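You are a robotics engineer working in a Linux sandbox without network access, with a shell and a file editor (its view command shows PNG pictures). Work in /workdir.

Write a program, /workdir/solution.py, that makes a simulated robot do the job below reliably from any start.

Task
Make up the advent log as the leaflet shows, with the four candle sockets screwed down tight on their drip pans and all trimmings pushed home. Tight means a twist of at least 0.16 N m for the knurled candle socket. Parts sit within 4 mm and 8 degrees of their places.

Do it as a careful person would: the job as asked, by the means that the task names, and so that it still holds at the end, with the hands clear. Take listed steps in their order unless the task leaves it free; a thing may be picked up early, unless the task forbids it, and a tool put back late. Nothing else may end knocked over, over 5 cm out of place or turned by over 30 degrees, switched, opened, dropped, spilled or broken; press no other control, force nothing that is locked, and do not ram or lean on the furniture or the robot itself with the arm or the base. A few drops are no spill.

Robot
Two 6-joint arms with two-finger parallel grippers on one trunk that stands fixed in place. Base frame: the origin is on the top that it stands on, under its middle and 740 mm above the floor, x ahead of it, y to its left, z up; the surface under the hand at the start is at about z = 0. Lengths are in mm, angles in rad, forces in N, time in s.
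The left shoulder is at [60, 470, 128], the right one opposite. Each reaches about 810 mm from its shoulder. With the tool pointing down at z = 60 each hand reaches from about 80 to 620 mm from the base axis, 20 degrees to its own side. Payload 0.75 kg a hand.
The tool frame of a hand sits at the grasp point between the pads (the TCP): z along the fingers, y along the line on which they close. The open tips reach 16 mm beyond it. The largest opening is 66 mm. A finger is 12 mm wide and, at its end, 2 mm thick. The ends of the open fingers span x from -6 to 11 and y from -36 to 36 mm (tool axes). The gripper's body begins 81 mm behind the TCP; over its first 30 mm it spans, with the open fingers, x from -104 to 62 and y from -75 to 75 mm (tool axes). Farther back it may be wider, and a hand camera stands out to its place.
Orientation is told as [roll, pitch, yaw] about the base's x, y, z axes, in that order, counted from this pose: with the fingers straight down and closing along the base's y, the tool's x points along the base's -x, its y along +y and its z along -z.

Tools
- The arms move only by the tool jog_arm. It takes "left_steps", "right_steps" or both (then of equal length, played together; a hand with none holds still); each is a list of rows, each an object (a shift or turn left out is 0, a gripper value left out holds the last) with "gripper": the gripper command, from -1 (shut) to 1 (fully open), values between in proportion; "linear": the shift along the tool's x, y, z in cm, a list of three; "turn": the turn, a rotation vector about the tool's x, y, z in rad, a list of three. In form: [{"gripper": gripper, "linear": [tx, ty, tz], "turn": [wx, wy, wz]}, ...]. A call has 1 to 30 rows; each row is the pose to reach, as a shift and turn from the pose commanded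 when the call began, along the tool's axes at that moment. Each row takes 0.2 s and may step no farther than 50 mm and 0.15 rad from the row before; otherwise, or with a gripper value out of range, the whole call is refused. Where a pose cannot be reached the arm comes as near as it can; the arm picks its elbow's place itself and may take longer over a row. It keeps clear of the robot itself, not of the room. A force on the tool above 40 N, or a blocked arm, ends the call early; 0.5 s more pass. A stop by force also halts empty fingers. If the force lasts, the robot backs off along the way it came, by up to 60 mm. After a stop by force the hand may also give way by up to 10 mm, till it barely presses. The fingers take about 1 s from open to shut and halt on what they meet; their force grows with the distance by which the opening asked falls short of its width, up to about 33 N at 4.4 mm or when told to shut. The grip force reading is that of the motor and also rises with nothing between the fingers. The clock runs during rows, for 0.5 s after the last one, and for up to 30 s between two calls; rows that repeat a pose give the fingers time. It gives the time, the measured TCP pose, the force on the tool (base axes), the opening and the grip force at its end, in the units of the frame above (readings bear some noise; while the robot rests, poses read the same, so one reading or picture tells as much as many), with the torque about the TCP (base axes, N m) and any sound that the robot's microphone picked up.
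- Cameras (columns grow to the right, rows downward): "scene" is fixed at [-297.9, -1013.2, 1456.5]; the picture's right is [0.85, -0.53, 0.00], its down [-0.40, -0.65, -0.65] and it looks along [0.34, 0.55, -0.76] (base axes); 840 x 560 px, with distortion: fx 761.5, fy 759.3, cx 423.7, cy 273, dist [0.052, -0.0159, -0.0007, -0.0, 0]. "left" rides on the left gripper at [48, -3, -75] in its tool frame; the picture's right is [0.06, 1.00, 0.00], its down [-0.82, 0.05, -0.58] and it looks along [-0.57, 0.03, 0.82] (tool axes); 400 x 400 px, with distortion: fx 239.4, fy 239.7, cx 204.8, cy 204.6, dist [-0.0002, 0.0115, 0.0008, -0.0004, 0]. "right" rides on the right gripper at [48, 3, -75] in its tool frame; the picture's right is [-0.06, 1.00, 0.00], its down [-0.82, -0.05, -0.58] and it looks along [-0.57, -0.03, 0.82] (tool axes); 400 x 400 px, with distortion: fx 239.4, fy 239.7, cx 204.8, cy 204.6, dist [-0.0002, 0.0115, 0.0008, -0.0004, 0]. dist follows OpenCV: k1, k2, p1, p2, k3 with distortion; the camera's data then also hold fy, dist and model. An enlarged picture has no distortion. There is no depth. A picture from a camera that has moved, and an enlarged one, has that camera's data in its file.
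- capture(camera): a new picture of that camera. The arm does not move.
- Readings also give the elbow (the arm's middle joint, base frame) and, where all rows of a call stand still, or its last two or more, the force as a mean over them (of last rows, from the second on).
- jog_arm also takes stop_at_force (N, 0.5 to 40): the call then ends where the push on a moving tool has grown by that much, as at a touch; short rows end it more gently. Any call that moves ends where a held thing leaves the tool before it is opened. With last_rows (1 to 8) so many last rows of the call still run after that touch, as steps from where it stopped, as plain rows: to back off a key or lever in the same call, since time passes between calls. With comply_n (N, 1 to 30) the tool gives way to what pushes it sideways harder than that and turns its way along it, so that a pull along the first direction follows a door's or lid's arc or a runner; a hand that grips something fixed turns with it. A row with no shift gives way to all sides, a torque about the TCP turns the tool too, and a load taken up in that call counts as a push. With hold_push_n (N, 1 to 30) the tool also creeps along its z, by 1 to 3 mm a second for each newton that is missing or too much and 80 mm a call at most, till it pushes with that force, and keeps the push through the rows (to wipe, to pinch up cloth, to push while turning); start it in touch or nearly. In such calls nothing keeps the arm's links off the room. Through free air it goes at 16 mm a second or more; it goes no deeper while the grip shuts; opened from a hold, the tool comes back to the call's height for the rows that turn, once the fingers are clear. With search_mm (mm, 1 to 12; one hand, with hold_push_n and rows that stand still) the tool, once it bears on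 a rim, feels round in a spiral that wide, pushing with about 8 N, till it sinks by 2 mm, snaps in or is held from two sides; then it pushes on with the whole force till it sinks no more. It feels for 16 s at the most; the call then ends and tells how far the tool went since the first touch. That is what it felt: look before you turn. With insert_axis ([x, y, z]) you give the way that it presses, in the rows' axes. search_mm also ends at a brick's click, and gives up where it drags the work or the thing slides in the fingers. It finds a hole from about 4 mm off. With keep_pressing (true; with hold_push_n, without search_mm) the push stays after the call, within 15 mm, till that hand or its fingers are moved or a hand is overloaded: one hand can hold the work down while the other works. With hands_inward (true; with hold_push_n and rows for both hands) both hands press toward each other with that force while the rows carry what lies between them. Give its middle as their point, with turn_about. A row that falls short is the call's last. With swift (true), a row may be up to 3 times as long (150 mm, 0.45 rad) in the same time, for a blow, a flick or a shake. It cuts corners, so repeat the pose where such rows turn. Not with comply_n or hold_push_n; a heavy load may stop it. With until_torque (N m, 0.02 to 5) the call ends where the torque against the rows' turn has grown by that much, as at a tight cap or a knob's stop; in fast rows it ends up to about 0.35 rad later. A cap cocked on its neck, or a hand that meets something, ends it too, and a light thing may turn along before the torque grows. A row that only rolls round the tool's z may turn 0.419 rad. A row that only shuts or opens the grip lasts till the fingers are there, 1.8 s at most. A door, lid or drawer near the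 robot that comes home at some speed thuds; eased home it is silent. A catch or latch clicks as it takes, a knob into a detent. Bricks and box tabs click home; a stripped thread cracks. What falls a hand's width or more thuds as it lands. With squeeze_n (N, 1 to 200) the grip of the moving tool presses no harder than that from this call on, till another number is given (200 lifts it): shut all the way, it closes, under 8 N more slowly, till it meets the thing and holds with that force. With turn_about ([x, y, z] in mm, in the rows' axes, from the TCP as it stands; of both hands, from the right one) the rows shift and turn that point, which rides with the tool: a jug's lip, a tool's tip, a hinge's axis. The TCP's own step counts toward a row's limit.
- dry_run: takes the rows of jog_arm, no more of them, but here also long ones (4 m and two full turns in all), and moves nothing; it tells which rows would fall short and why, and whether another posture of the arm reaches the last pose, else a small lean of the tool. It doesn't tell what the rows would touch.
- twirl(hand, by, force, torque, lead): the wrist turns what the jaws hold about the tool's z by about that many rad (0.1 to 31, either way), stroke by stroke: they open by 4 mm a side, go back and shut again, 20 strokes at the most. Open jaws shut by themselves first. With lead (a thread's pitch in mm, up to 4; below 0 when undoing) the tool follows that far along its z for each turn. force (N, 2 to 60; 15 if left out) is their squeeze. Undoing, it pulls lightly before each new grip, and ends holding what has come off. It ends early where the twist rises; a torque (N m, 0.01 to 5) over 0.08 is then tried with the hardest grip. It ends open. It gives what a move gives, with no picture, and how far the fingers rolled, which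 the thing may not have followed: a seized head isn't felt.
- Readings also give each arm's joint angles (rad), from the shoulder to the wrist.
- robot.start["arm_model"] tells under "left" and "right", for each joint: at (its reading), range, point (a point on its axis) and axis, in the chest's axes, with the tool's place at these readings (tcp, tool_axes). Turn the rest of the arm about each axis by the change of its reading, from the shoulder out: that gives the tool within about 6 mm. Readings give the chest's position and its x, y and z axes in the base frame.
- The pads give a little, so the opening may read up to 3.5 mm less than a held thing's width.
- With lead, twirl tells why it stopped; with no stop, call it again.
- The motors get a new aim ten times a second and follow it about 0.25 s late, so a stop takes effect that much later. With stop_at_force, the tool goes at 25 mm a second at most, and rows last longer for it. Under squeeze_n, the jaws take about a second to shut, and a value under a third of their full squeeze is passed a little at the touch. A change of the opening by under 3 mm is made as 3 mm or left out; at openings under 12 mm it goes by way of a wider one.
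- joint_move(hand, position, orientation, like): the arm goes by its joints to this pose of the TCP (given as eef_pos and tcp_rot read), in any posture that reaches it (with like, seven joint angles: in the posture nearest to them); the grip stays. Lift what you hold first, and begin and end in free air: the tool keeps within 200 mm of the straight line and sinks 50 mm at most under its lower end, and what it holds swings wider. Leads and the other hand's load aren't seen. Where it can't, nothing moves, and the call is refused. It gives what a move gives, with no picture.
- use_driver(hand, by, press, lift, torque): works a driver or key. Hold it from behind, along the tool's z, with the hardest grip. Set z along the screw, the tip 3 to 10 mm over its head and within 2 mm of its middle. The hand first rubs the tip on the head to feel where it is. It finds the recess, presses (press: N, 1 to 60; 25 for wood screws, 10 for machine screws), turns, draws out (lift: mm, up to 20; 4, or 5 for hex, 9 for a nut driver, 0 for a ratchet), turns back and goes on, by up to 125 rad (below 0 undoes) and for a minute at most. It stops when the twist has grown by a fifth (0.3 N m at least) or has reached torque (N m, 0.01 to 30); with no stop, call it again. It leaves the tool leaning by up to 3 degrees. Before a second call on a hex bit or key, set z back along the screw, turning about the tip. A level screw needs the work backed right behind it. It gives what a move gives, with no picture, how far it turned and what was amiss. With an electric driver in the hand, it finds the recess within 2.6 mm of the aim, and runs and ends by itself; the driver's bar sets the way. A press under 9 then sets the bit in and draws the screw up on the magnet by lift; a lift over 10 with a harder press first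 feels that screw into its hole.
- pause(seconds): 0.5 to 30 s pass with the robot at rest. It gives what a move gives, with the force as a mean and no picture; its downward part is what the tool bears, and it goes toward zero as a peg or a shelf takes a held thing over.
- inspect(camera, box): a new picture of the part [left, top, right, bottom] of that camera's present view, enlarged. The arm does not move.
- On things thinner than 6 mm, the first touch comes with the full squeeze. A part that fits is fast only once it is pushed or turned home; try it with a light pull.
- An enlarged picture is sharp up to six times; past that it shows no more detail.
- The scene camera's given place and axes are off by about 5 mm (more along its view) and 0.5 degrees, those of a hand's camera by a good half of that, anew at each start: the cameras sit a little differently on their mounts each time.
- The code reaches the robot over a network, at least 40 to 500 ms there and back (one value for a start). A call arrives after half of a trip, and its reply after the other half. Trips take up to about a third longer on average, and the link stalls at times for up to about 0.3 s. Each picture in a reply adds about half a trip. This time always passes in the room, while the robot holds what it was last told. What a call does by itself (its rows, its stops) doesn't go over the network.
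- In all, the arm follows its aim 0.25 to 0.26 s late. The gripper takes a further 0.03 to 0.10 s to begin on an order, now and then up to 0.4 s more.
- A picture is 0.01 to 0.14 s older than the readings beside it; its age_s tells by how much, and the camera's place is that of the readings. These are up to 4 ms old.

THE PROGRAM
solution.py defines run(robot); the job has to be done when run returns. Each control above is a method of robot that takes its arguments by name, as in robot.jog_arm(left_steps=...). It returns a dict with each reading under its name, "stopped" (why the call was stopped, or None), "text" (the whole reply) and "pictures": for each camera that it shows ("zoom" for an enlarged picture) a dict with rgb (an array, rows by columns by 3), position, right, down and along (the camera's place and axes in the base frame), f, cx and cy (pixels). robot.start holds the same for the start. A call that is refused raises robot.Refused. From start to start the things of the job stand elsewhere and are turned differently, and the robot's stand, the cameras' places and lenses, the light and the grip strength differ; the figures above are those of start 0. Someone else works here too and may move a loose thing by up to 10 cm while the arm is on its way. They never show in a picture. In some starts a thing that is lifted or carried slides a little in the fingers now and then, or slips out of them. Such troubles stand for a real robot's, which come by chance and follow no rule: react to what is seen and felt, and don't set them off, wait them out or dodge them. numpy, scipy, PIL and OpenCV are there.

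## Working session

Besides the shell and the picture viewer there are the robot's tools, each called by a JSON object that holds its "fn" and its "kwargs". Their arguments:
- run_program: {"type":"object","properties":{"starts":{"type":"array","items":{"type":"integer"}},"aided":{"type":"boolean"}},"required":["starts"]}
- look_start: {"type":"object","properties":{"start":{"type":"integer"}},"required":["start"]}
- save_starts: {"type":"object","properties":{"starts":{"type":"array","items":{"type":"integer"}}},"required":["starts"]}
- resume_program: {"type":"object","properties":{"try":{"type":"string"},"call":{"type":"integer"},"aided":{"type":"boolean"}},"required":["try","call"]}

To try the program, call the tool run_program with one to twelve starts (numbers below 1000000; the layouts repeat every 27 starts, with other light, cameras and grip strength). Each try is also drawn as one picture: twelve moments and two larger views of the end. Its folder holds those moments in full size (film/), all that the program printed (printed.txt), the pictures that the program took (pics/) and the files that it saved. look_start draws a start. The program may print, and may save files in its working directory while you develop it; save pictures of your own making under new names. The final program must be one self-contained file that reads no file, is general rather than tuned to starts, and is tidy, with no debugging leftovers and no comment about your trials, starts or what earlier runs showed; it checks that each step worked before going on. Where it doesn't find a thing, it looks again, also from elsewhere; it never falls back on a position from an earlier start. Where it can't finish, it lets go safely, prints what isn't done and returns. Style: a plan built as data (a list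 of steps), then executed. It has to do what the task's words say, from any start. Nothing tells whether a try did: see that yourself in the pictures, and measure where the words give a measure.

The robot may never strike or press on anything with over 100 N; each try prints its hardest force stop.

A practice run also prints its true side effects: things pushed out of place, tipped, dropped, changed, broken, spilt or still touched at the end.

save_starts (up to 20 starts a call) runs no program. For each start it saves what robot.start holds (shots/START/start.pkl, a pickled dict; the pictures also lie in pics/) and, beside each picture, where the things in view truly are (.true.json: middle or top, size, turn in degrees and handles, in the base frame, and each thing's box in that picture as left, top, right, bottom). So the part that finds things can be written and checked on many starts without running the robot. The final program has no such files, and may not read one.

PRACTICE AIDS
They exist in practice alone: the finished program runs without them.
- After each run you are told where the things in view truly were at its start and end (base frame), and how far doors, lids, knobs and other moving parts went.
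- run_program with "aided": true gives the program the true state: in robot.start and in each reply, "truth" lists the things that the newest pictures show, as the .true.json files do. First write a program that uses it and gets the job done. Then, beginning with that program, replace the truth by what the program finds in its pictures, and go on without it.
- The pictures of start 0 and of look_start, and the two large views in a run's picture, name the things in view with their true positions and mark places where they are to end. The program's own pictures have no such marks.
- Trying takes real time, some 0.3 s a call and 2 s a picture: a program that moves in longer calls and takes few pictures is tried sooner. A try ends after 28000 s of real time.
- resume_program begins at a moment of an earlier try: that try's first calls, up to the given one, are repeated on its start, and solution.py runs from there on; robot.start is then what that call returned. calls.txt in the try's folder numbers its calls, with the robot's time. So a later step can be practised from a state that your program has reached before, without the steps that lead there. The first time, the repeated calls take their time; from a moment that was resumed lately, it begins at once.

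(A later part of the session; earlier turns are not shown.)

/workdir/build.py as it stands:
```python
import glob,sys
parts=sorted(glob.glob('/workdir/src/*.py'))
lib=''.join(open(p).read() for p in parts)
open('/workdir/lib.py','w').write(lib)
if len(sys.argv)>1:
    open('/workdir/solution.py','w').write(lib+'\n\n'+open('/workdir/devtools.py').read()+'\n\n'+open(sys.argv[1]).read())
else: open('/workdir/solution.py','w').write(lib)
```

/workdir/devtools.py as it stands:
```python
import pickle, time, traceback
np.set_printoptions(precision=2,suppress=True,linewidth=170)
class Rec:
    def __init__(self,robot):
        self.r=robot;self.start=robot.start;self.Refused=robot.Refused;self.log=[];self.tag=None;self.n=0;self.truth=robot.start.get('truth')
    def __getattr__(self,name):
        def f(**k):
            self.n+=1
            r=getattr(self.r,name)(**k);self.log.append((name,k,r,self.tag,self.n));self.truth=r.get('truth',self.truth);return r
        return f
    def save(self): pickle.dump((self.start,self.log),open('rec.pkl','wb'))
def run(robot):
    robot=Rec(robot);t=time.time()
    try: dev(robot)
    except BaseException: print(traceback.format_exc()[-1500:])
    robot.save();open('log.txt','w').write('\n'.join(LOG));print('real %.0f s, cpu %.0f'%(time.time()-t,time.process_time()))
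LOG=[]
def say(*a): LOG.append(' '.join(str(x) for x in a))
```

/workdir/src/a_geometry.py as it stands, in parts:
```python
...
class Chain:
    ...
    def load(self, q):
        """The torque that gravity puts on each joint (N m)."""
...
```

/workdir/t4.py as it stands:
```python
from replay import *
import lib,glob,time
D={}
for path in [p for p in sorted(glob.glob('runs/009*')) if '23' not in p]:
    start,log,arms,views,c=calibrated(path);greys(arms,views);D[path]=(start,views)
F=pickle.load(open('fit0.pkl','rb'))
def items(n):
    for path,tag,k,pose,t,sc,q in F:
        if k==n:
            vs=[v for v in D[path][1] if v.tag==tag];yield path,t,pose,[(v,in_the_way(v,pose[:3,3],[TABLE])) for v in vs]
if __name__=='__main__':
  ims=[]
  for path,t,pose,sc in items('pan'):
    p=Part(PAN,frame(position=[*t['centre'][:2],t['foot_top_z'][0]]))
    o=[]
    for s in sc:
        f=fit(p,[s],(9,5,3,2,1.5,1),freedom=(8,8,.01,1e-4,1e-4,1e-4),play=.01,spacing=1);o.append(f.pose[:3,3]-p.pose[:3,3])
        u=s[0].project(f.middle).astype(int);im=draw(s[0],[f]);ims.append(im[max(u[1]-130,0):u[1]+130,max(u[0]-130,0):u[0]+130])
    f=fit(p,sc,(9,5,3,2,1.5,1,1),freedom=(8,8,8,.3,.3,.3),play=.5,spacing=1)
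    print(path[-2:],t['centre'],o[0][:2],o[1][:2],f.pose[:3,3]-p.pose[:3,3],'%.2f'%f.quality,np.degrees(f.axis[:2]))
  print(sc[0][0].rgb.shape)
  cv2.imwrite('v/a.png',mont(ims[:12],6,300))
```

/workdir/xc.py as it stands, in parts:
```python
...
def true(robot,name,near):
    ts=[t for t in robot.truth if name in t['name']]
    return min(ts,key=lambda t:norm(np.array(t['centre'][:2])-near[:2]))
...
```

```bash
cd /workdir; cat src/e3_survey.py src/f_motion.py src/g_world.py src/h_grasp.py
```

```text
# ------------------------------------------------------------------ finding

UPRIGHT = (6, 6, 6, 1e-3, 1e-3, 0.4)
LEVELS = np.array([10.0, 25, 40, 55, 70])


def unhidden(view):
    """Which pixels the fingers leave free."""
    free = np.ones(view.rgb.shape[:2], "u1")
    for finger in finger_solids(view.tool, view.gap):
        corners = np.clip(view.project(finger.corners), -2e4, 2e4)
        cv2.fillConvexPoly(free, cv2.convexHull(corners.astype("i")), 0)
    return cv2.erode(free, disc(7)).astype("f")


def colour_votes(views, grid):
    """For each point of a grid: how much it looks like brass, red, green and scales in the pictures."""
    total, weights = np.zeros(grid.shape[:-1] + (4,), "f"), np.full(grid.shape[:-1], 0.3, "f")
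    for view in views:
        layers, free = np.dstack(materials(view, view.pose[2, 3])[1][:4]), unhidden(view)
        for level, points in enumerate(grid):
            pixels = view.project(points).astype("f")
            weight = cv2.remap(free, pixels, None, cv2.INTER_NEAREST) * unit(view.pose[:3, 3] - points)[..., 2] ** 3
            total[level] += cv2.remap(layers, pixels, None, cv2.INTER_LINEAR) * weight[..., None]
            weights[level] += weight
    return total / weights[..., None]


def scenes_of(point, views, solids, most=5):
    """The pictures that show a point best, each with the solids that may hide things near it."""
    ranked = []
    for view in views:
        pixel, line = view.project(point), view.pose[:3, 3] - point
        if np.all((pixel > 15) & (pixel < len(view.rgb) - 15)):
            near = in_the_way(view, point, solids)
            if not hidden(point[None], view.pose[:3, 3], [solid for solid in near if solid.distance(point) > 0])[0]:
                ranked.append((norm(line) / view.f / (0.5 + unit(line)[2]), view, near))
    return [entry[1:] for entry in sorted(ranked, key=lambda entry: entry[0])[:most]]


def upright(part):
    rotation = turn_onto(part.axis, Z) @ part.pose[:3, :3]
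    return Part(part.kind, frame(rotation, part.middle - part.kind.middle), part.score, part.quality)


def refine(part, scenes, reaches=(4, 3, 2, 1.5), spacing=1.5):
    """Fit closely; what is nearly upright is taken to stand straight."""
    part = fit(part, scenes, reaches, spacing=spacing)
    if part.tilt < (0.4 if part.kind is CONE else 0.12):
        part = fit(upright(part), scenes, reaches[-2:], UPRIGHT, spacing)
    return part


def credit(part, solids):
    """The score of a fit, less for floating in the air or sinking into what bears it."""
    corners = apply(part.pose, part.kind.corners)
    gap = clearance(corners[None], 0.0, solids)[0]
    if part.tilt < 0.3:
        gap = max(gap, 0)
    return part.score - abs(part.score) * min(0.5, 0.06 * max(abs(gap) - 3, 0)) + 3.0 * (part.tilt < 0.3)


def recognise(kind, point, scenes, solids):
    """The best fit of a kind near a point, out of all the ways in which it may rest."""
    tries = []
    for tilt in kind.rests:
        count = 10 if tilt % 180 else 8 if kind is STAR else 1
        for yaw in np.arange(count) * (2 if tilt else 1) * np.pi / count:
            rotation = turn(Z * yaw) @ turn(X * rad(tilt))
            tries.append(Part(kind, frame(rotation, point - rotation @ kind.middle)))
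    for reaches, keep in (((10, 7), 8), ((6, 4), 3), ((4, 3), 1)):
        tries = [fit(part, scenes[:3 if keep > 3 else None], reaches, (8, 8, 8, 0.1, 0.1, 0.3), 3.0) for part in tries]
        tries = sorted(tries, key=lambda part: -credit(part, solids))[:keep]
    return refine(tries[0], scenes, (3, 2.5, 2), 2.0)


def find_parts(wanted, views, solids, known, centre, reach):
    """Up to so many parts of each kind, within `reach` of `centre` and apart from the known ones."""
    xs, ys = (np.arange(c - r, c + r, 4.0) for c, r in zip(centre, reach))
    grid = np.stack(np.meshgrid(xs, ys, LEVELS, indexing="ij"), -1).transpose(2, 0, 1, 3)
    votes = colour_votes(views, grid)
    for solid in solids + [solid for part in known for solid in part.solids]:
        near = np.all((grid > solid.low - 6) & (grid < solid.high + 6), -1)
        near[near] = solid.distance(grid[near]) < 3
        votes[near] = 0
    found = []
    for kind, count in wanted.items():
        soft = np.array([blur(level[..., kind.colour], kind.size / 8) for level in votes])
        best = soft.max(0)
        peaks = np.argwhere((best == ndimage.maximum_filter(best, 7)) & (best > 0.2))
        for i, j in sorted(peaks, key=lambda peak: -best[tuple(peak)])[:12] if count else []:
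            point = grid[soft[:, i, j].argmax(), i, j]
            scenes = scenes_of(point, views, solids)
            if len(scenes) > 1:
                part = recognise(kind, point, scenes, solids)
                if norm((part.middle - point)[:2]) < 30 and min(solid.distance(part.middle) for solid in solids) > -8:
                    found.append(part)
    chosen = []
    for part in sorted(found, key=lambda part: -part.quality):
        room = wanted[part.kind] > sum(other.kind is part.kind for other in chosen)
        if room and part.quality > 0.1 and not any(overlap(part, other) for other in chosen + known):
            chosen.append(part)
    return chosen


def overlap(part, other):
    return min(min(solid.distance(a.middle) for solid in b.solids) for a, b in ((part, other), (other, part))) < 4


def find_fixture(kind, x, y, views):
    """Where a board or the leaflet stands, not far from (x, y)."""
    part = Part(kind, flat(x, y, 0))
    scenes = [(view, finger_solids(view.tool, view.gap)) for view in views
              if apply(inverse(view.pose) @ part.pose, kind.corners)[:, 2].min() > 30]
    tries = [fit(Part(kind, flat(x + dx, y + dy, 0)), scenes, (40, 30, 20, 12, 8, 5, 3, 3),
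                 (50, 50, 0.01, 1e-4, 1e-4, 0.15), 8.0, 1.0) for dx, dy in ((0, 0), (-40, 40), (40, 40), (40, -40), (-40, -40))]
    return max(tries, key=lambda part: part.score)


# ------------------------------------------------------------------- moving

TABLE = block((-400, -900, -100), (1100, 900, 0))
FIXTURES = [TABLE, Solid(rings([(0, 56), (700, 56)], 8)), block((745, -900, 0), (1100, 900, 900))] + [
    Solid(rings(profile, 8) + (60, 470 * side, 0)) for side in SIDES.values()
    for profile in ([(0, 112), (22, 112)], [(0, 75), (150, 75)])]


def arm_solids(arm):
    """The forearm, hand and fingers of an arm as it stands."""
    tool, places, axes = arm.chain.forward(arm.true_angles())
    forearm = FOREARM.at(frame(turn_onto(Z, axes[3]), places[2]))
    return [forearm] + [solid.at(tool) for solid in BODY] + finger_solids(tool, arm.gap)


def room_for(arm, q, solids, gap=None, load=None, limit=30.0):
    """The clearance of the arm, its hand and the balls of a load, at each set of joint angles."""
    tool, places, _ = arm.chain.forward(np.atleast_2d(q))
    balls = hand_balls(arm.gap if gap is None else gap)
    if load is not None:
        balls = np.concatenate([balls, load])
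    t = np.linspace(0, 1, 8)[:, None]
    points = np.concatenate([apply(tool, balls[:, :3]), places[:, 2:3] * (1 - t) + places[:, 4:5] * t], 1)
    return clearance(points, np.r_[balls[:, 3], np.full(8, 34.0)], solids, limit)


def solve_all(arm, tools, spare=0.1):
    """Joint angles for each tool pose, in both wrist postures: (index of the pose, angles)."""
    both = [arm.chain.solve(tools, np.full(6, roll)) for roll in (0, np.pi)]
    q, index = np.concatenate(both), np.tile(np.arange(len(tools)), 2)
    good = arm.chain.within_limits(q, spare) & (q[:, 2] > 0.4) & (np.abs(q[:, 4]) > 0.25) & (np.abs(q[:, 3]) < 2.0)
    return index[good], q[good]


def effort(a, b):
    return np.abs(a - b) @ (1.0, 1.0, 0.7, 0.6, 0.4, 0.25)


def route(arm, goal, solids, load=None):
    """Joint-space way points to the goal that keep clear of everything."""
    start = arm.true_angles()
    least = min(20.0, room_for(arm, [start, goal], solids, load=load).min() - 2.0)

    def raised(q):
        tool = arm.chain.tool(q)
        inward = unit((arm.chain.shoulder - tool[:3, 3]) * (1, 1, 0))
        options = [arm.chain.solve(shifted(tool, Z * up + inward * back), q)
                   for up, back in ((50, 0), (50, 40), (130, 30), (130, 110))]
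        options += [q - rad([0, 25, 0, 0, 0, 0]), np.r_[q[0], -0.5, 1.7, q[3:]]]
        return [[]] + [[option] for option in options if arm.chain.within_limits(option, 0.06)]

    def clear(a, b):
        key = a.tobytes() + b.tobytes()
        if key not in known:
            t = np.linspace(0, 1, 3 + int(25 * effort(a, b)))[:, None]
            known[key] = room_for(arm, a + t * (b - a), solids, load=load).min() >= least
        return known[key]

    known = {}
    ways = [[start] + up + down + [goal] for up in raised(start) for down in raised(goal)]
    for way in sorted(ways, key=lambda way: sum(0.3 + effort(a, b) for a, b in zip(way, way[1:]))):
        if all(clear(a, b) for a, b in zip(way, way[1:])):
            return way[1:]
    raise Trouble(f"no clear way for the {arm.name} arm")


def viewpoints(arm, target, directions, distances, solids, marks=None):
    """Clear joint angles from which the hand's camera sees the target: (angles, unit vectors to the camera)."""
    eyes = (target + np.asarray(directions)[:, None] * np.asarray(distances, float)[:, None]).reshape(-1, 3)
    for mark in [target] if marks is None else marks:
        if len(eyes):
            eyes = eyes[~hidden(mark, eyes, [solid for solid in solids if solid.distance(mark) > 0])]
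    rolls = turn(np.outer(np.arange(8) * np.pi / 4, Z))
    along = unit(target - eyes)
    cameras = camera_pose(eyes, target, np.cross(along, np.cross(along, [0.02, 0.01, 1.0])))
    cameras = (cameras[:, None] @ frame(rolls @ turn(X * -0.22))).reshape(-1, 4, 4)
    index, q = solve_all(arm, cameras @ inverse(arm.mount))
    return q, cameras[index, :3, 3]


def first_clear(arm, q, cost, solids, least, **options):
    """The index of the cheapest joint angles that leave enough room, or None."""
    order = np.argsort(cost)
    for begin in range(0, len(order), 60):
        batch = order[begin:begin + 60]
        good = room_for(arm, q[batch], solids, limit=least + 1.0, **options) >= least
        if good.any():
            return batch[good.argmax()]
    return None


def dome(elevations, count=16):
    """Unit vectors all round, at these elevations (degrees)."""
    azimuth, elevation = np.meshgrid(np.arange(count) * 2 * np.pi / count, rad(elevations))
    return np.stack([np.cos(azimuth) * np.cos(elevation), np.sin(azimuth) * np.cos(elevation),
                     np.sin(elevation)], -1).reshape(-1, 3)


# ------------------------------------------------------------ the work table

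STUDS = np.array([[0, y, 0] for y in (-150, -50, 50, 150)], float)
STUD_HEIGHT = 12.0
BOARD_HOLES = np.array([[x, y, 18] for x in (-102, -34, 34, 102) for y in (-40, 40)], float)
BOARD_PEGS = np.array([[x, y, 18] for x in (-102, -34, 34, 102) for y in (-62, 0)], float)
TRIMMINGS = (TREE, STAR, CONE, BAUBLE, FLOWER)
LOG = block((-76, -201, -LOG_HEIGHT), (76, 201, 0))
POST = Solid(rings([(0, 3), (STUD_HEIGHT, 3)], 6))
HOME = {PAN: (0.0, STUD_HEIGHT), SOCKET: (2.0, STUD_HEIGHT - 2.0), CANDLE: (16.0, 21.0),
        **{kind: (-18.0, 18.0) for kind in TRIMMINGS}}


@dataclass(eq=False)
class Site:
    """A place for a part: `point` is where its foot ends, `entry` how far above that it meets the mouth."""
    point: np.ndarray
    entry: float = 0.0
    tilt: float = 0.0
    final: bool = False
    yaw: float = 0.0
    cost: float = 0.0

    @property
    def mouth(self):
        return self.point + Z * self.entry


class World:
    """What is known of the things on the table."""

    def __init__(self, log):
        self.log, self.parts = log, []
        self.fixtures = {}

    def fixed(self):
        y = self.log[1, 3]
        solids = FIXTURES + [LOG.at(self.log), block((205, y - 750, 0), (525, y - 424, 32)),
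                             block((235, y - 720, 0), (490, y - 445, 80)), block((285, y + 460, 0), (490, y + 700, 55))]
        if not self.fixtures:
            return solids + [block((180, y + 220, 0), (540, y + 460, 110)), block((180, y - 440, 0), (540, y - 200, 105)),
                             Solid([(x, y + side, z) for side in (-250, 250)
                                    for x, z in ((490, 0), (745, 0), (610, 275), (745, 275))])]
        return solids + [part.solids[0] for part in self.fixtures.values()]

    def solids(self, *without):
        posts = [*apply(self.log, STUDS)]
        if self.fixtures:
            posts += [*apply(self.fixtures[LEFT_BOARD].pose, BOARD_PEGS)]
        return (self.fixed() + [POST.at(frame(position=point)) for point in posts]
                + [solid for part in self.parts if part not in without for solid in part.solids])

    def holes(self):
        """The mouths of all the holes that take a trimming, each with how deep it may go to stand there."""
        board = apply(self.fixtures[RIGHT_BOARD].pose, BOARD_HOLES)
        return [(mouth, 11.0) for mouth in apply(self.log, LOG_HOLES)] + [(mouth, 11.5) for mouth in board]

    def home(self, kind, x, y):
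        height, entry = HOME[kind]
        return Site(apply(self.log, (x, y, height)), entry, final=True,
                    yaw=math.atan2(self.log[1, 1], self.log[0, 1]))

    def stands(self, part, goal):
        """Free places where a part can be put down to be taken anew."""
        kind, y = part.kind, self.log[1, 3]
        table = [np.array([x, y + dy, 0.0]) for x in (160, 200, 240) for dy in range(-160, 161, 40)]
        ledge = [apply(self.log, (-54, dy, 0)) for dy in (-125, -75, -25, 25, 75, 125)]
        sites = []
        if kind in TRIMMINGS:
            sites += [Site(mouth - Z * depth, depth) for mouth, depth in self.holes()]
        elif kind is PAN:
            sites += [Site(point) for point in table]
        else:
            sites += [Site(point, cost=0.8 * (kind is CANDLE)) for point in ledge + table]
        if kind is CANDLE:
            sites += [Site(other.foot + Z * 19, 16.0) for other in self.parts if other.kind is SOCKET and other.home]
        if kind is not PAN and part.tilt > 0.3:
            sites += [Site(point, tilt=rad(kind.rests[kind is not SOCKET]), cost=0.3) for point in table]
        bodies = [solid for other in self.parts if other is not part for solid in other.solids]
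        free = []
        for site in sites:
            reach = max(kind.middle[2], 30) + 15 if site.tilt else norm(kind.corners[:, :2]).max() + 5
            column = site.mouth + np.outer([12, 30, 50], Z) + Z * 6 * (site.entry > 0)
            here = norm((part.foot - site.point)[:2]) < 8 or (site.tilt and norm((part.middle - site.point)[:2]) < 30)
            if not here and clearance(column[None], reach, bodies + ([] if site.entry else []))[0] > -6 * (kind is CANDLE and site.entry > 0):
                free.append(site)
        return free


# ----------------------------------------------------------------- grasping

FINGER_MIDDLE = 3.0
SPINS = frame(turn(np.outer(np.arange(32) * np.pi / 16, Z)))
BACK_OFF = 60.0


@dataclass
class Grasps:
    """Ways to hold one kind of part: tool poses in its axes, with their widths, pitches and costs."""
    tools: np.ndarray
    widths: np.ndarray
    pitches: np.ndarray
    costs: np.ndarray
    best: np.ndarray


@functools.cache
def grasps_of(kind):
    rows = []
    for rank, (height, width) in enumerate(kind.grips):
        across = turn(Z * np.pi / 2 * (kind is STAR and rank > 0))
        for pitch, (depth, cost) in itertools.product(rad(np.arange(-112.5, 113, 7.5)), ((3, 0), (7.5, 0.1), (11, 0.25))):
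            tool = frame(across @ turn(Y * pitch) @ DOWN, Z * height) @ frame(position=(-FINGER_MIDDLE, 0, -depth))
            shut, wide = hand_balls(width + 3), hand_balls(width + 6)
            way = tool @ frame(position=np.outer((-10, -20, -35), Z))
            if min(clearance(apply(tool, shut[:, :3])[None], shut[:, 3], kind.solids)[0],
                   clearance(apply(way, wide[:, :3]), wide[:, 3], kind.solids).min()) > 0:
                rows.append((tool, width, pitch, cost + 0.35 * abs(pitch) + (0.0, 0.6, 1.0, 1.2)[rank], rank == 0))
    return Grasps(*map(np.array, zip(*rows)))


def resting_poses(part):
    """A part's pose, and those that look the same."""
    if part.kind is STAR:
        return part.pose @ SPINS[::16]
    level = unit(np.cross(Z, part.axis)) if part.tilt > 0.02 else unit(np.cross(part.axis, X))
    return frame(np.stack([np.cross(level, part.axis), level, part.axis], 1), part.foot) @ SPINS


def site_poses(kind, site):
    if site.tilt:
        poses = frame(turn(Y * site.tilt)) @ frame(turn(Z * np.pi / 2 * (kind is STAR))) @ SPINS[::16]
        poses = shifted(poses, -apply(poses[0], kind.middle) * (1, 1, 0) + Z * (1 - apply(poses[0], kind.corners)[:, 2].min()))
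        return shifted((SPINS[::2, None] @ poses).reshape(-1, 4, 4), site.point)
    return frame(turn(Z * site.yaw), site.point) @ SPINS[::16 if site.final and kind is STAR else 1]


def awkwardness(q):
    """The cost of a posture: stretched, near a singular wrist or near the limits."""
    return (1.5 * ramp(q[:, 2], 1.0, 0.4) ** 2 + 0.6 * ramp(np.abs(q[:, 4]), 0.7, 0.25) + 0.15 * np.abs(q[:, 3])
            + 0.02 * np.abs(q[:, 5]))


@dataclass
class Stance:
    """An arm at a part: the cost, the joint angles, the part's pose and how wide the fingers open."""
    cost: float
    q: np.ndarray
    pose: np.ndarray
    opening: float


def stances(arm, kind, poses, allowed, solids):
    """For each allowed grasp that the arm can take on one of the poses, the best stance."""
    grasps = grasps_of(kind)
    k, j = (index.ravel() for index in np.meshgrid(np.arange(len(poses)), np.flatnonzero(allowed)))
    tools = poses[k] @ grasps.tools[j]
    steep = np.flatnonzero((tools[:, 2, 2] < 0.02) & (np.abs(tools[:, 2, 1]) < 0.65))
    index, q = solve_all(arm, tools[steep], 0.12)
    index = steep[index]
    back = frame(position=-Z * BACK_OFF)
    for way in (tools @ back, shifted(tools, Z * 70)):
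        far = arm.chain.solve(way[index], q)
        good = arm.chain.within_limits(far, 0.08) & (far[:, 2] > 0.35) & (np.abs(far - q).max(1) < 0.9)
        index, q = index[good], q[good]
    tools, k, j = tools[index], k[index], j[index]
    solids = [solid for solid in solids if solid.distance(poses[0, :3, 3]) < 260]
    cost = awkwardness(q) + 0.25 * (1 + tools[:, 2, 2]) + 0.8 * np.abs(tools[:, 2, 1])

    def room(chosen, gaps, moved):
        points = apply(moved, hand_balls(0)[:, :3])
        points += moved[:, None, :3, 1] * FINGER_SIDES[:, None] * gaps[:, None, None] / 2
        return clearance(points, hand_balls(0)[:, 3], solids, 10.0) if chosen.any() else np.zeros(0)

    best = {}
    for margin, penalty in ((7.0, 0.0), (4.5, 0.25), (2.5, 0.7)):
        gaps = np.minimum(grasps.widths[j] + 2 * margin, OPEN)
        known = np.array([best[i].cost if i in best else np.inf for i in range(len(grasps.costs))])
        alive, least = cost + penalty < known[j], np.full(len(j), 10.0)
        for moved, spare in ((tools, -7), (shifted(tools, Z * 7), 0), (shifted(tools, Z * 35), 0),
                             (tools @ frame(position=-Z * 25), 0), (tools @ back, 4)):
            gap = room(alive, gaps[alive], moved[alive])
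            least[alive] = np.minimum(least[alive], np.where(gap > 0.3, 10, gap - 1) if spare < 0 else gap - spare)
            alive &= least > -1.5
        total = cost + penalty + 0.7 * (1 - least / 10) ** 2 + 0.8 * ramp(least, 3, -1.5) * 2
        for i in np.flatnonzero(alive):
            if j[i] not in best or total[i] < best[j[i]].cost:
                best[j[i]] = Stance(total[i], q[i], poses[k[i]], gaps[i])
    return best


@dataclass
class Hop:
    """One pick and place."""
    cost: float
    arm: Arm
    grasp: int
    pick: Stance
    place: Stance
    site: Site


STEEPEST = {PAN: 0.3, SOCKET: 0.01, CANDLE: 0.8}


def plan_hop(arms, world, part, goal, shunned=()):
    """The next hop on a part's best way to its goal, or None."""
    kind, solids, grasps = part.kind, world.solids(part), grasps_of(part.kind)
    everything = np.ones(len(grasps.costs), bool)
    final = grasps.best & (np.abs(grasps.pitches) < STEEPEST.get(kind, 0.55))
    starts = {arm: stances(arm, kind, resting_poses(part), everything, solids) for arm in arms}
    ends = {arm: stances(arm, kind, site_poses(kind, goal), final, solids) for arm in arms}

    def among(table):
        return np.isin(np.arange(len(everything)), list(table))

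    def join(picks, places, site):
        hops = [Hop(grasps.costs[j] + picks[arm][j].cost + places[arm][j].cost + site.cost
                    + sum(1.0 for other, used in shunned if other is arm and abs(used - j) < 4),
                    arm, j, picks[arm][j], places[arm][j], site)
                for arm in arms for j in picks[arm] if j in places[arm]]
        return min(hops, key=lambda hop: hop.cost, default=None)

    def lower(site):
        return 1.0 + site.cost + norm((site.point - goal.point)[:2]) / 500 + 2.0 * (site.tilt > 0)

    best = join(starts, ends, goal)
    least = best.cost if best else np.inf
    floor = min((grasps.costs[j] + stance.cost for arm in arms for j, stance in starts[arm].items()), default=np.inf)
    for site in sorted(world.stands(part, goal), key=lower):
        if lower(site) + floor + 0.6 >= least:
            break
        poses = site_poses(kind, site)
        first = join(starts, {arm: stances(arm, kind, poses, among(starts[arm]), solids) for arm in arms}, site)
        if first is None:
            continue
        second = None if site.tilt else join(
            {arm: stances(arm, kind, poses, among(ends[arm]), solids) for arm in arms}, ends, goal)
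        total = lower(site) - site.cost + first.cost + (second.cost if second else 2.5)
        if total < least:
            best, least = first, total
    return best
```

```bash
cd /workdir; cat p1.py; cat x3b.py; cat t11.py; cat replay.py show.py
```

```text
from replay import *
import json,glob,time
JOBS=[(PAN,0,y) for y in(-150,-50,50,150)]+[(SOCKET,0,y) for y in(-150,-50,50,150)]+[(TREE,50,100),(STAR,50,0),(TREE,50,-100),(BAUBLE,-50,178),(CONE,-50,100),(FLOWER,-50,0),(CONE,-50,-100),(BAUBLE,-50,-178)]+[(CANDLE,0,y) for y in(-150,-50,50,150)]
def layout(s,rng):
    start=pickle.load(open(f'shots/{s}/start.pkl','rb'));arms=[Arm(Fake(start),n) for n in SIDES];T={}
    for f in glob.glob(f'shots/{s}/pics/*.true.json'):
        for t in json.load(open(f))['things']: T[(t['name'],tuple(t['centre']))]=t
    T=list(T.values());dy=50 if s in(4,23) else 0
    w=World(flat(378,10+dy,0,LOG_HEIGHT));C=np.array(sorted(t['centre'] for t in T if 'red advent' in t['name']));d=C[-1]-C[0];yaw=np.arctan2(d[1],d[0])
    w.fixtures={LEFT_BOARD:Part(LEFT_BOARD,flat(*C.mean(0)[:2],yaw)@flat(0,-62,0)),RIGHT_BOARD:Part(RIGHT_BOARD,flat(364,-315+dy,0)@(flat(-10,0,0) if s==2 else flat(-22,16,0) if s==13 else np.eye(4))),LEAFLET:Part(LEAFLET,flat(530,10+dy,0))}
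    def add(K,c,tilt):
        best=None;S=w.solids()[1:]
        for k in range(40):
            R=turn(Z*rng.uniform(0,7))@turn(X*rad(tilt));p=Part(K,frame(R,c-R@[0,0,K.height/2]));g=min(clearance(apply(p.pose,K.corners)[None],0.,S)[0],0)
            if best is None or g>best[0]: best=g,p
        return best
    for t in T:
        K=[k for n,k in KN.items() if n in t['name']][0];w.parts.append(add(K,np.array(t['centre']),t['tilt'])[1])
    for K,n,lo,hi,z,tl in((SOCKET,4,(170,80),(560,490),14,90),(PAN,4,(170,80),(560,490),5.5,0),(BAUBLE,2,(150,-350),(270,0),11,73),(FLOWER,1,(100,-370),(210,-300),25,0),(TREE,2,(480,-380),(620,-200),14,104)):
        while sum(p.kind is K for p in w.parts)<n:
            g,p=add(K,np.r_[rng.uniform(lo,hi),z],tl)
            if g>=0: w.parts.append(p)
    return arms,w
def choose(w,K,goal): return min((p for p in w.parts if p.kind is K and not p.home),key=lambda p:norm(p.middle-goal.point))
if __name__=='__main__':
  for s in map(int,sys.argv[1:]):
    arms,w=layout(s,np.random.default_rng(s));t0=time.time();out=[];n=0
    for K,x,y in JOBS:
        goal=w.home(K,x,y);p=choose(w,K,goal);o='%s(%d,%d t%d)'%(K.name[-4:],*p.middle[:2],np.degrees(p.tilt));bad=0
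        for k in range(5):
            h=plan_hop(arms,w,p,goal);n+=1
            if not h: o+=' NONE';bad=1;break
            g=grasps_of(K);o+=' %s%d/w%d c%.1f>%s'%(h.arm.name[0],np.degrees(g.pitches[h.grasp]),g.widths[h.grasp],h.cost,'' if h.site.final else '(%d,%d,%d%s)'%(*h.site.point,' lie' if h.site.tilt else ''));p.pose=h.place.pose
            bad|=h.cost>2.2 or k>1
            if h.site.final: break
        p.pose=site_poses(K,goal)[0];p.home=goal
        if bad or len(sys.argv)==2: out.append(o)
    print(s,n,'%.0f s'%(time.time()-t0),*out,sep='\n  ' if len(sys.argv)==2 else ' | ',flush=True)
def dev(robot):
    L,R,c=setup(robot);T0=robot.start['truth'];S=rough_solids(c)
    for a,o in ((L,R),(R,L)):
        s=a.side;robot.tag='survey';V=[]
        for x,y in ((150,250),(170,70),(310,200),(470,80),(590,280),(630,440),(460,300),(450,480),(300,400)):
            t=np.array([x,s*y+(30 if s>0 else 10),10.])
            try: view_from(a,o,t,Z,330,S);V.append(a.look())
            except Trouble as e: say('survey',x,y,e)
        targets=[(t['name'],np.array(t['centre'])) for t in T0 if (t['centre'][1]>15)==(s>0) and not('candle' in t['name'] and t['centre'][0]>300 and 'socket' not in t['name'])]
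        if s>0:
            acc=np.zeros((260,200));w=acc+.01;gx,gy=np.meshgrid(np.arange(200)*3+100.,np.arange(260)*3-100.)
            for v in V:
                g=np.log(cv2.GaussianBlur(v.rgb.astype('f'),(0,0),.7)+4);m=(g[...,1]-g[...,2]>.72).astype('f');ok=(g.max(2)>3.9).astype('f')
                uv=v.project(np.stack([gx,gy,gx*0+18],-1)).astype('f')
                acc+=cv2.remap(m,uv,None,1);w+=cv2.remap(ok,uv,None,1)
            h=cv2.GaussianBlur(acc/w,(0,0),3)
            for n,p in targets:
                if 'pan' in n: h[np.hypot(gx-p[0],gy-p[1])<40]=0
            targets=[t for t in targets if 'socket' not in t[0]]
            for k in range(4):
                i=np.unravel_index(h.argmax(),h.shape);p=np.array([gx[i],gy[i],18]);say('socket',p,h[i]);h[np.hypot(gx-p[0],gy-p[1])<35]=0;targets.append(('socket',p))
        for n,p in sorted(targets,key=lambda t:t[1][0]):
            d=unit((p-a.chain.shoulder)*[1,1,0]);side=np.cross(Z,d)
            for want in (Z-.2*d+.5*side,Z-.6*d-.8*side):
                try: view_from(a,o,p,want,200,S);robot.tag='part %s %d %d'%(n.split()[-2 if 'pick' in n else -1],p[0],p[1]);a.look(p,62)
                except Trouble as e: say(n,p,e)
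        for w in route(a,a.chain.solve(frame(DOWN,[250,470*s,300])),S): a.swing(w)
from t4 import *
W={PAN:4,SOCKET:4,CANDLE:4,TREE:2,STAR:1,CONE:2,BAUBLE:2,FLOWER:1}
for path,(start,views) in D.items():
    t0=time.time();V=[v for v in views if v.tag in('survey','cal')]
    for v in V: materials(v,v.pose[2,3])
    c=calibrated(path)[4];y=c.log[1,3]
    fx=[find_fixture(K,x,y+dy,V) for K,x,dy in ((LEFT_BOARD,364,345),(RIGHT_BOARD,364,-323),(LEAFLET,528,0))]
    S=FIXTURES+[s for f in fx for s in f.solids]+[block((-76,-201,-36),(76,201,0)).at(c.log),block((205,y-750,0),(530,y-425,80)),block((280,y+460,0),(490,y+700,60))]
    t1=time.time();P=find_parts(W,V,S,[],(400,y),(350,530));print(path,'%.1f %.1f s'%(t1-t0,time.time()-t1),len(P))
    off=np.median([min((apply(p.pose,Z*p.kind.height/2)-t['centre'] for t in start['truth']),key=norm) for p in P],0)*[1,1,0]
    for K in W:
        o=''
        for p in P:
            if p.kind is K:
                m=apply(p.pose,Z*K.height/2)-off;t=min(start['truth'],key=lambda t:norm(m-t['centre']));d=norm(m-t['centre'])
                o+=' | q%.2f '%p.quality+('d%.0f t%d/%d'%(d,np.degrees(p.tilt),t['tilt']) if d<15 and K.name.split()[-1] in t['name'] else '?(%d %d %d) t%d'%(*m,np.degrees(p.tilt)))
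        print('  ',K.name,o)
"dev: rebuild arms and views from a recording"
import pickle,sys
from lib import *
from mont import mont
np.set_printoptions(precision=2,suppress=True,linewidth=200)
class Fake:
    def __init__(s,start): s.start=start
def load(path):
    start,log=pickle.load(open(path+'/rec.pkl','rb'))
    rb=Fake(start);arms={n:Arm(rb,n) for n in SIDES};views=[]
    for name,k,r,tag,n in log:
        for a in arms.values():
            if a.name+'_joint angles' in r: a.read(r)
        if name=='inspect' and k['camera'] in arms:
            a=arms[k['camera']];v=View(r['pictures']['zoom'],a);v.tag=tag;v.n=n;v.reply=a.reply;v.pic=r['pictures']['zoom'];v.box=k['box'];views.append(v)
    return start,log,arms,views
def calibrated(path):
    import os
    start,log,arms,views=load(path);c=Calibration(arms.values());f=path+'/cal.pkl'
    if os.path.exists(f): c.values=pickle.load(open(f,'rb'));c.use(c.values)
    else:
        for v in views:
            if v.tag=='cal': v.place();c.add(v)
        solve=c.solve;c.solve=lambda:0
        for v in views:
            if v.tag=='survey': v.place();c.add(v)
        solve();pickle.dump(c.values,open(f,'wb'))
    for v in views: v.place()
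    return start,log,arms,views,c
KN={'pan':PAN,'socket':SOCKET,'candle':CANDLE,'tree':TREE,'star':STAR,'cone':CONE,'bauble':BAUBLE,'poinsettia':FLOWER}
def greys(arms,views):
    for a in arms.values():
        vs=[v for v in views if v.arm is a and v.tag in('cal','survey')]
        if vs: a.grey=grey_of(vs)
def draw(v,parts,solids=(),col=(0,255,0)):
    im=np.ascontiguousarray(v.rgb[...,::-1])
    for p in parts:
        for u in outline(p.kind,p.pose,v,in_the_way(v,p.middle,solids),1.5)[1]: cv2.circle(im,np.round(u*8).astype(int),7,col,-1,cv2.LINE_AA,3)
    return im
"show.py run pattern cols width [first last]: montage of recorded pictures whose tag matches"
import pickle,sys,re,cv2
from mont import mont
start,log=pickle.load(open('runs/'+sys.argv[1]+'/rec.pkl','rb'))
ims=[];lab=[]
for name,k,r,tag,n in log:
    if name in('inspect','capture') and re.search(sys.argv[2],tag or ''):
        ims.append(list(r['pictures'].values())[0]['rgb'][...,::-1]);lab.append('%d %s'%(n,tag))
if len(sys.argv)>5: s=slice(int(sys.argv[5]),int(sys.argv[6]));ims,lab=ims[s],lab[s]
print(len(ims));cv2.imwrite('v/a.png',mont(ims,int(sys.argv[3]),int(sys.argv[4]),lab))
```

View /workdir/start0/pics/000_scene.png

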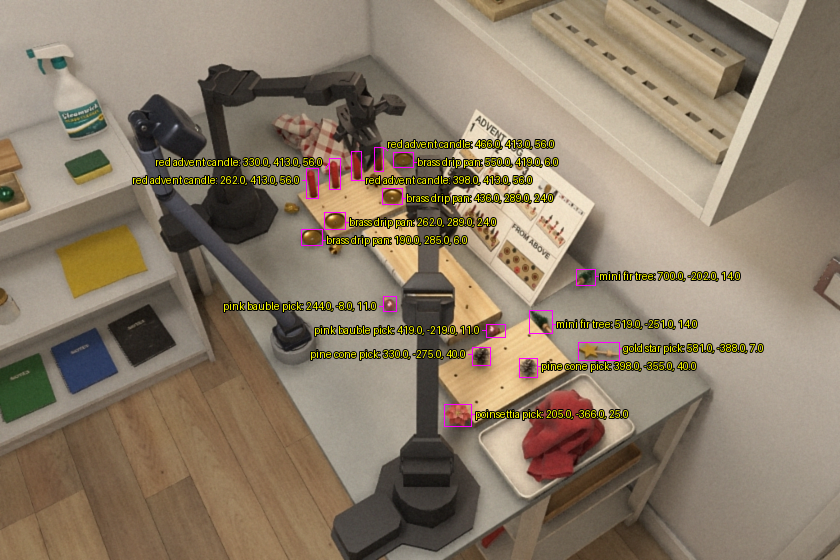

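```bash
cd /workdir; python3 build.py; (timeout 560 python3 p1.py 1 2 3 4 5 6 7 8 9 10 11 12 13 > v/p1a.txt 2>&1 &) ; timeout 560 python3 p1.py 14 15 16 17 18 19 20 21 22 23 24 25 26 > v/p1b.txt 2>&1; sleep 20; cat v/p1a.txt v/p1b.txt | cut -c1-420
```

```text
1 | 29 | 14 s | cket(505,141 t90) l90/w27 c1.1>(240,10,0 lie) l29/w27 c0.9>(324,-115,36) r0/w27 c0.2>
2 | 28 | 13 s | cket(284,130 t90) l-90/w16 c2.8>(240,-70,0 lie) r-67/w27 c0.9>(324,-115,36) r0/w27 c0.2>
3 | 30 | 14 s | star(663,-287 t92) r105/w6 c2.4>(240,90,0 lie) l-82/w6 c1.9>(328,10,25) l14/w10 c0.5>
4 | 30 | 14 s | cket(547,308 t90) l105/w27 c1.4>(240,100,0 lie) l29/w27 c0.6>(324,85,36) l0/w27 c0.2> | cket(177,425 t90) l97/w27 c1.6>(240,220,0 lie) l37/w27 c0.8>(324,185,36) l0/w27 c0.2> | tree(434,-158 t104) r-105/w6 c2.5>(240,100,0 lie) l59/w32 c1.3>(428,160,25) l0/w32 c0.2>
5 | 29 | 15 s | cket(520,328 t90) l82/w16 c2.1>(240,50,0 lie) l29/w27 c0.8>(324,35,36) l0/w27 c0.2> | star(537,-255 t92) r105/w6 c5.6>(240,10,0 lie) l-75/w6 c1.8>(328,10,25) l14/w10 c0.5> | tree(391,-209 t104) r-82/w14 c7.1>(328,-168,25) r0/w32 c0.2>
6 | 26 | 10 s | cket(517,147 t90) l-82/w27 c4.6>(324,-15,36) r0/w27 c0.2> | star(618,-282 t92) NONE
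Traceback (most recent call last):
  File "/workdir/p1.py", line 29, in <module>
    goal=w.home(K,x,y);p=choose(w,K,goal);o='%s(%d,%d t%d)'%(K.name[-4:],*p.middle[:2],np.degrees(p.tilt));bad=0
                         ~~~~~~^^^^^^^^^^
  File "/workdir/p1.py", line 24, in choose
    def choose(w,K,goal): return min((p for p in w.parts if p.kind is K and not p.home),key=lambda p:norm(p.middle-goal.point))
                                 ~~~^^^^^^^^^^^^^^^^^^^^^^^^^^^^^^^^^^^^^^^^^^^^^^^^^^^^^^^^^^^^^^^^^^^^^^^^^^^^^^^^^^^^^^^^^^^
ValueError: min() iterable argument is empty
14 | 27 | 14 s | cket(281,206 t90) l90/w16 c1.7>(240,10,0 lie) l29/w27 c0.9>(324,-65,36) r0/w27 c0.2> | cket(306,224 t90) NONE | star(521,-240 t92) NONE
15 | 31 | 17 s | cket(454,359 t90) l-59/w27 c3.4>(324,-15,36) r0/w27 c0.2> | cket(215,483 t90) l-82/w27 c2.7>(324,85,36) l0/w27 c0.2> | tree(561,-274 t104) r112/w32 c1.3>(240,90,0 lie) l45/w32 c1.0>(428,110,25) l0/w32 c0.2> | tree(643,-299 t105) r112/w32 c1.5>(240,-150,0 lie) r45/w32 c0.9>(428,-90,25) r0/w32 c0.2>
16 | 29 | 14 s
17 | 27 | 13 s | cket(237,134 t90) l82/w16 c5.3>(200,-70,0 lie) r-45/w27 c0.8>(324,-115,36) r0/w27 c0.2> | star(646,-346 t92) NONE | uble(264,4 t73) l29/w29 c2.3>
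18 | 28 | 11 s
19 | 28 | 13 s | cket(328,229 t90) l-67/w27 c4.8>(324,-115,36) r0/w27 c0.2> | cket(448,226 t90) l105/w27 c1.4>(240,10,0 lie) l29/w27 c0.9>(324,-65,36) r0/w27 c0.2>
20 | 31 | 15 s | cket(298,230 t90) l-97/w16 c2.0>(240,-30,0 lie) r-75/w27 c1.0>(324,-65,36) r0/w27 c0.2> | cket(184,486 t90) l82/w16 c5.2>(240,170,0 lie) l29/w27 c0.7>(324,135,36) l0/w27 c0.2> | tree(363,-215 t104) r-82/w14 c5.8>(328,110,25) l0/w32 c0.2> | tree(619,-300 t105) r-112/w32 c1.2>(240,-70,0 lie) r-75/w32 c0.9>(328,-90,25) r0/w32 c0.2>
21 | 30 | 11 s | cket(480,114 t90) NONE | cket(189,347 t90) l90/w27 c1.1>(240,170,0 lie) l29/w27 c0.6>(324,135,36) l0/w27 c0.2> | star(492,-104 t92) r-82/w6 c2.4>(328,10,25) l-14/w10 c0.5> | tree(555,-280 t105) r97/w32 c1.2>(240,-70,0 lie) r45/w32 c1.0>(428,-90,25) r0/w32 c0.2> | uble(109,-301 t73) r-75/w14 c3.3>(328,188,25) l0/w29 c0.2>
22 | 32 | 10 s |  pan(530,279 t0) l29/w54 c2.8>(240,170,0) l0/w54 c0.5> | cket(483,207 t90) l-82/w27 c2.5>(324,-15,36) r0/w27 c0.2> | cket(221,459 t90) l-97/w16 c2.2>(240,170,0 lie) l-67/w27 c0.8>(324,135,36) l0/w27 c0.2> | star(583,-345 t92) r-75/w6 c2.2>(328,10,25) l-14/w10 c0.5> | cone(481,-74 t118) r97/w6 c2.5>(240,90,0 lie) l52/w35 c1.0>(328,110,25) l0/w35 c0.2>
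23 | 31 | 8 s | cket(283,156 t90) l-90/w16 c3.3>(240,-60,0 lie) r52/w27 c1.0>(324,-65,36) r0/w27 c0.2> | cket(514,191 t90) l90/w16 c1.7>(240,20,0 lie) l29/w27 c0.9>(324,35,36) l0/w27 c0.4> | tree(480,-54 t105) r-90/w32 c3.4>(328,160,25) l0/w32 c0.2> | star(658,-246 t92) r-105/w6 c2.2>(240,60,0 lie) l-75/w6 c1.8>(328,60,25) l-7/w10 c0.4>
24 | 28 | 7 s | cket(464,214 t90) NONE
25 | 27 | 6 s
26 | 29 | 10 s | cket(211,259 t90) l37/w27 c4.5>(324,85,36) l0/w27 c0.2> | tree(462,-214 t104) r-82/w14 c5.6>(328,110,25) l0/w32 c0.2> | star(627,-309 t92) r-90/w6 c4.1>(328,10,25) l-14/w10 c0.5> | tree(598,-217 t98) r-105/w14 c2.4>(240,-150,0 lie) r-75/w32 c0.9>(328,-90,25) r0/w32 c0.2>
```

```bash
cd /workdir; ls runs; ls runs/008*; cat runs/008_start0/log.txt 2>/dev/null | cut -c1-260 | head -60; python3 - <<'E'
import json
d=json.load(open('shots/0/pics/000_scene.true.json'))
print(d.keys());print(d['things'][0]);print([k for k in d if k!='things'],[str(d[k])[:600] for k in d if k!='things'])
E
```

```text
002_start1
004_start4
005_start0
005_start4
006_start1
006_start2
006_start3
006_start5
006_start6
006_start7
007_start13
007_start5
008_start13
008_start2
008_start9
009_start0
009_start10
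009_start19
009_start20
009_start23
009_start25
runs/008_start13:
cal.pkl
calls.txt
film
film.png
log.txt
pics
printed.txt
rec.pkl
solution.py

runs/008_start2:
cal.pkl
calls.txt
film
film.png
log.txt
pics
printed.txt
rec.pkl
solution.py

runs/008_start9:
cal.pkl
calls.txt
film
film.png
log.txt
pics
printed.txt
rec.pkl
solution.py
dict_keys(['time_s', 'things'])
{'name': 'brass drip pan', 'centre': [262.0, 289.0, 24.0], 'size': [54.0, 54.0, 11.0], 'yaw': -90.0, 'tilt': 0, 'foot_top_z': [18.0, 29.0], 'box': [324, 212, 345, 229]}
['time_s'] ['0.0']
```

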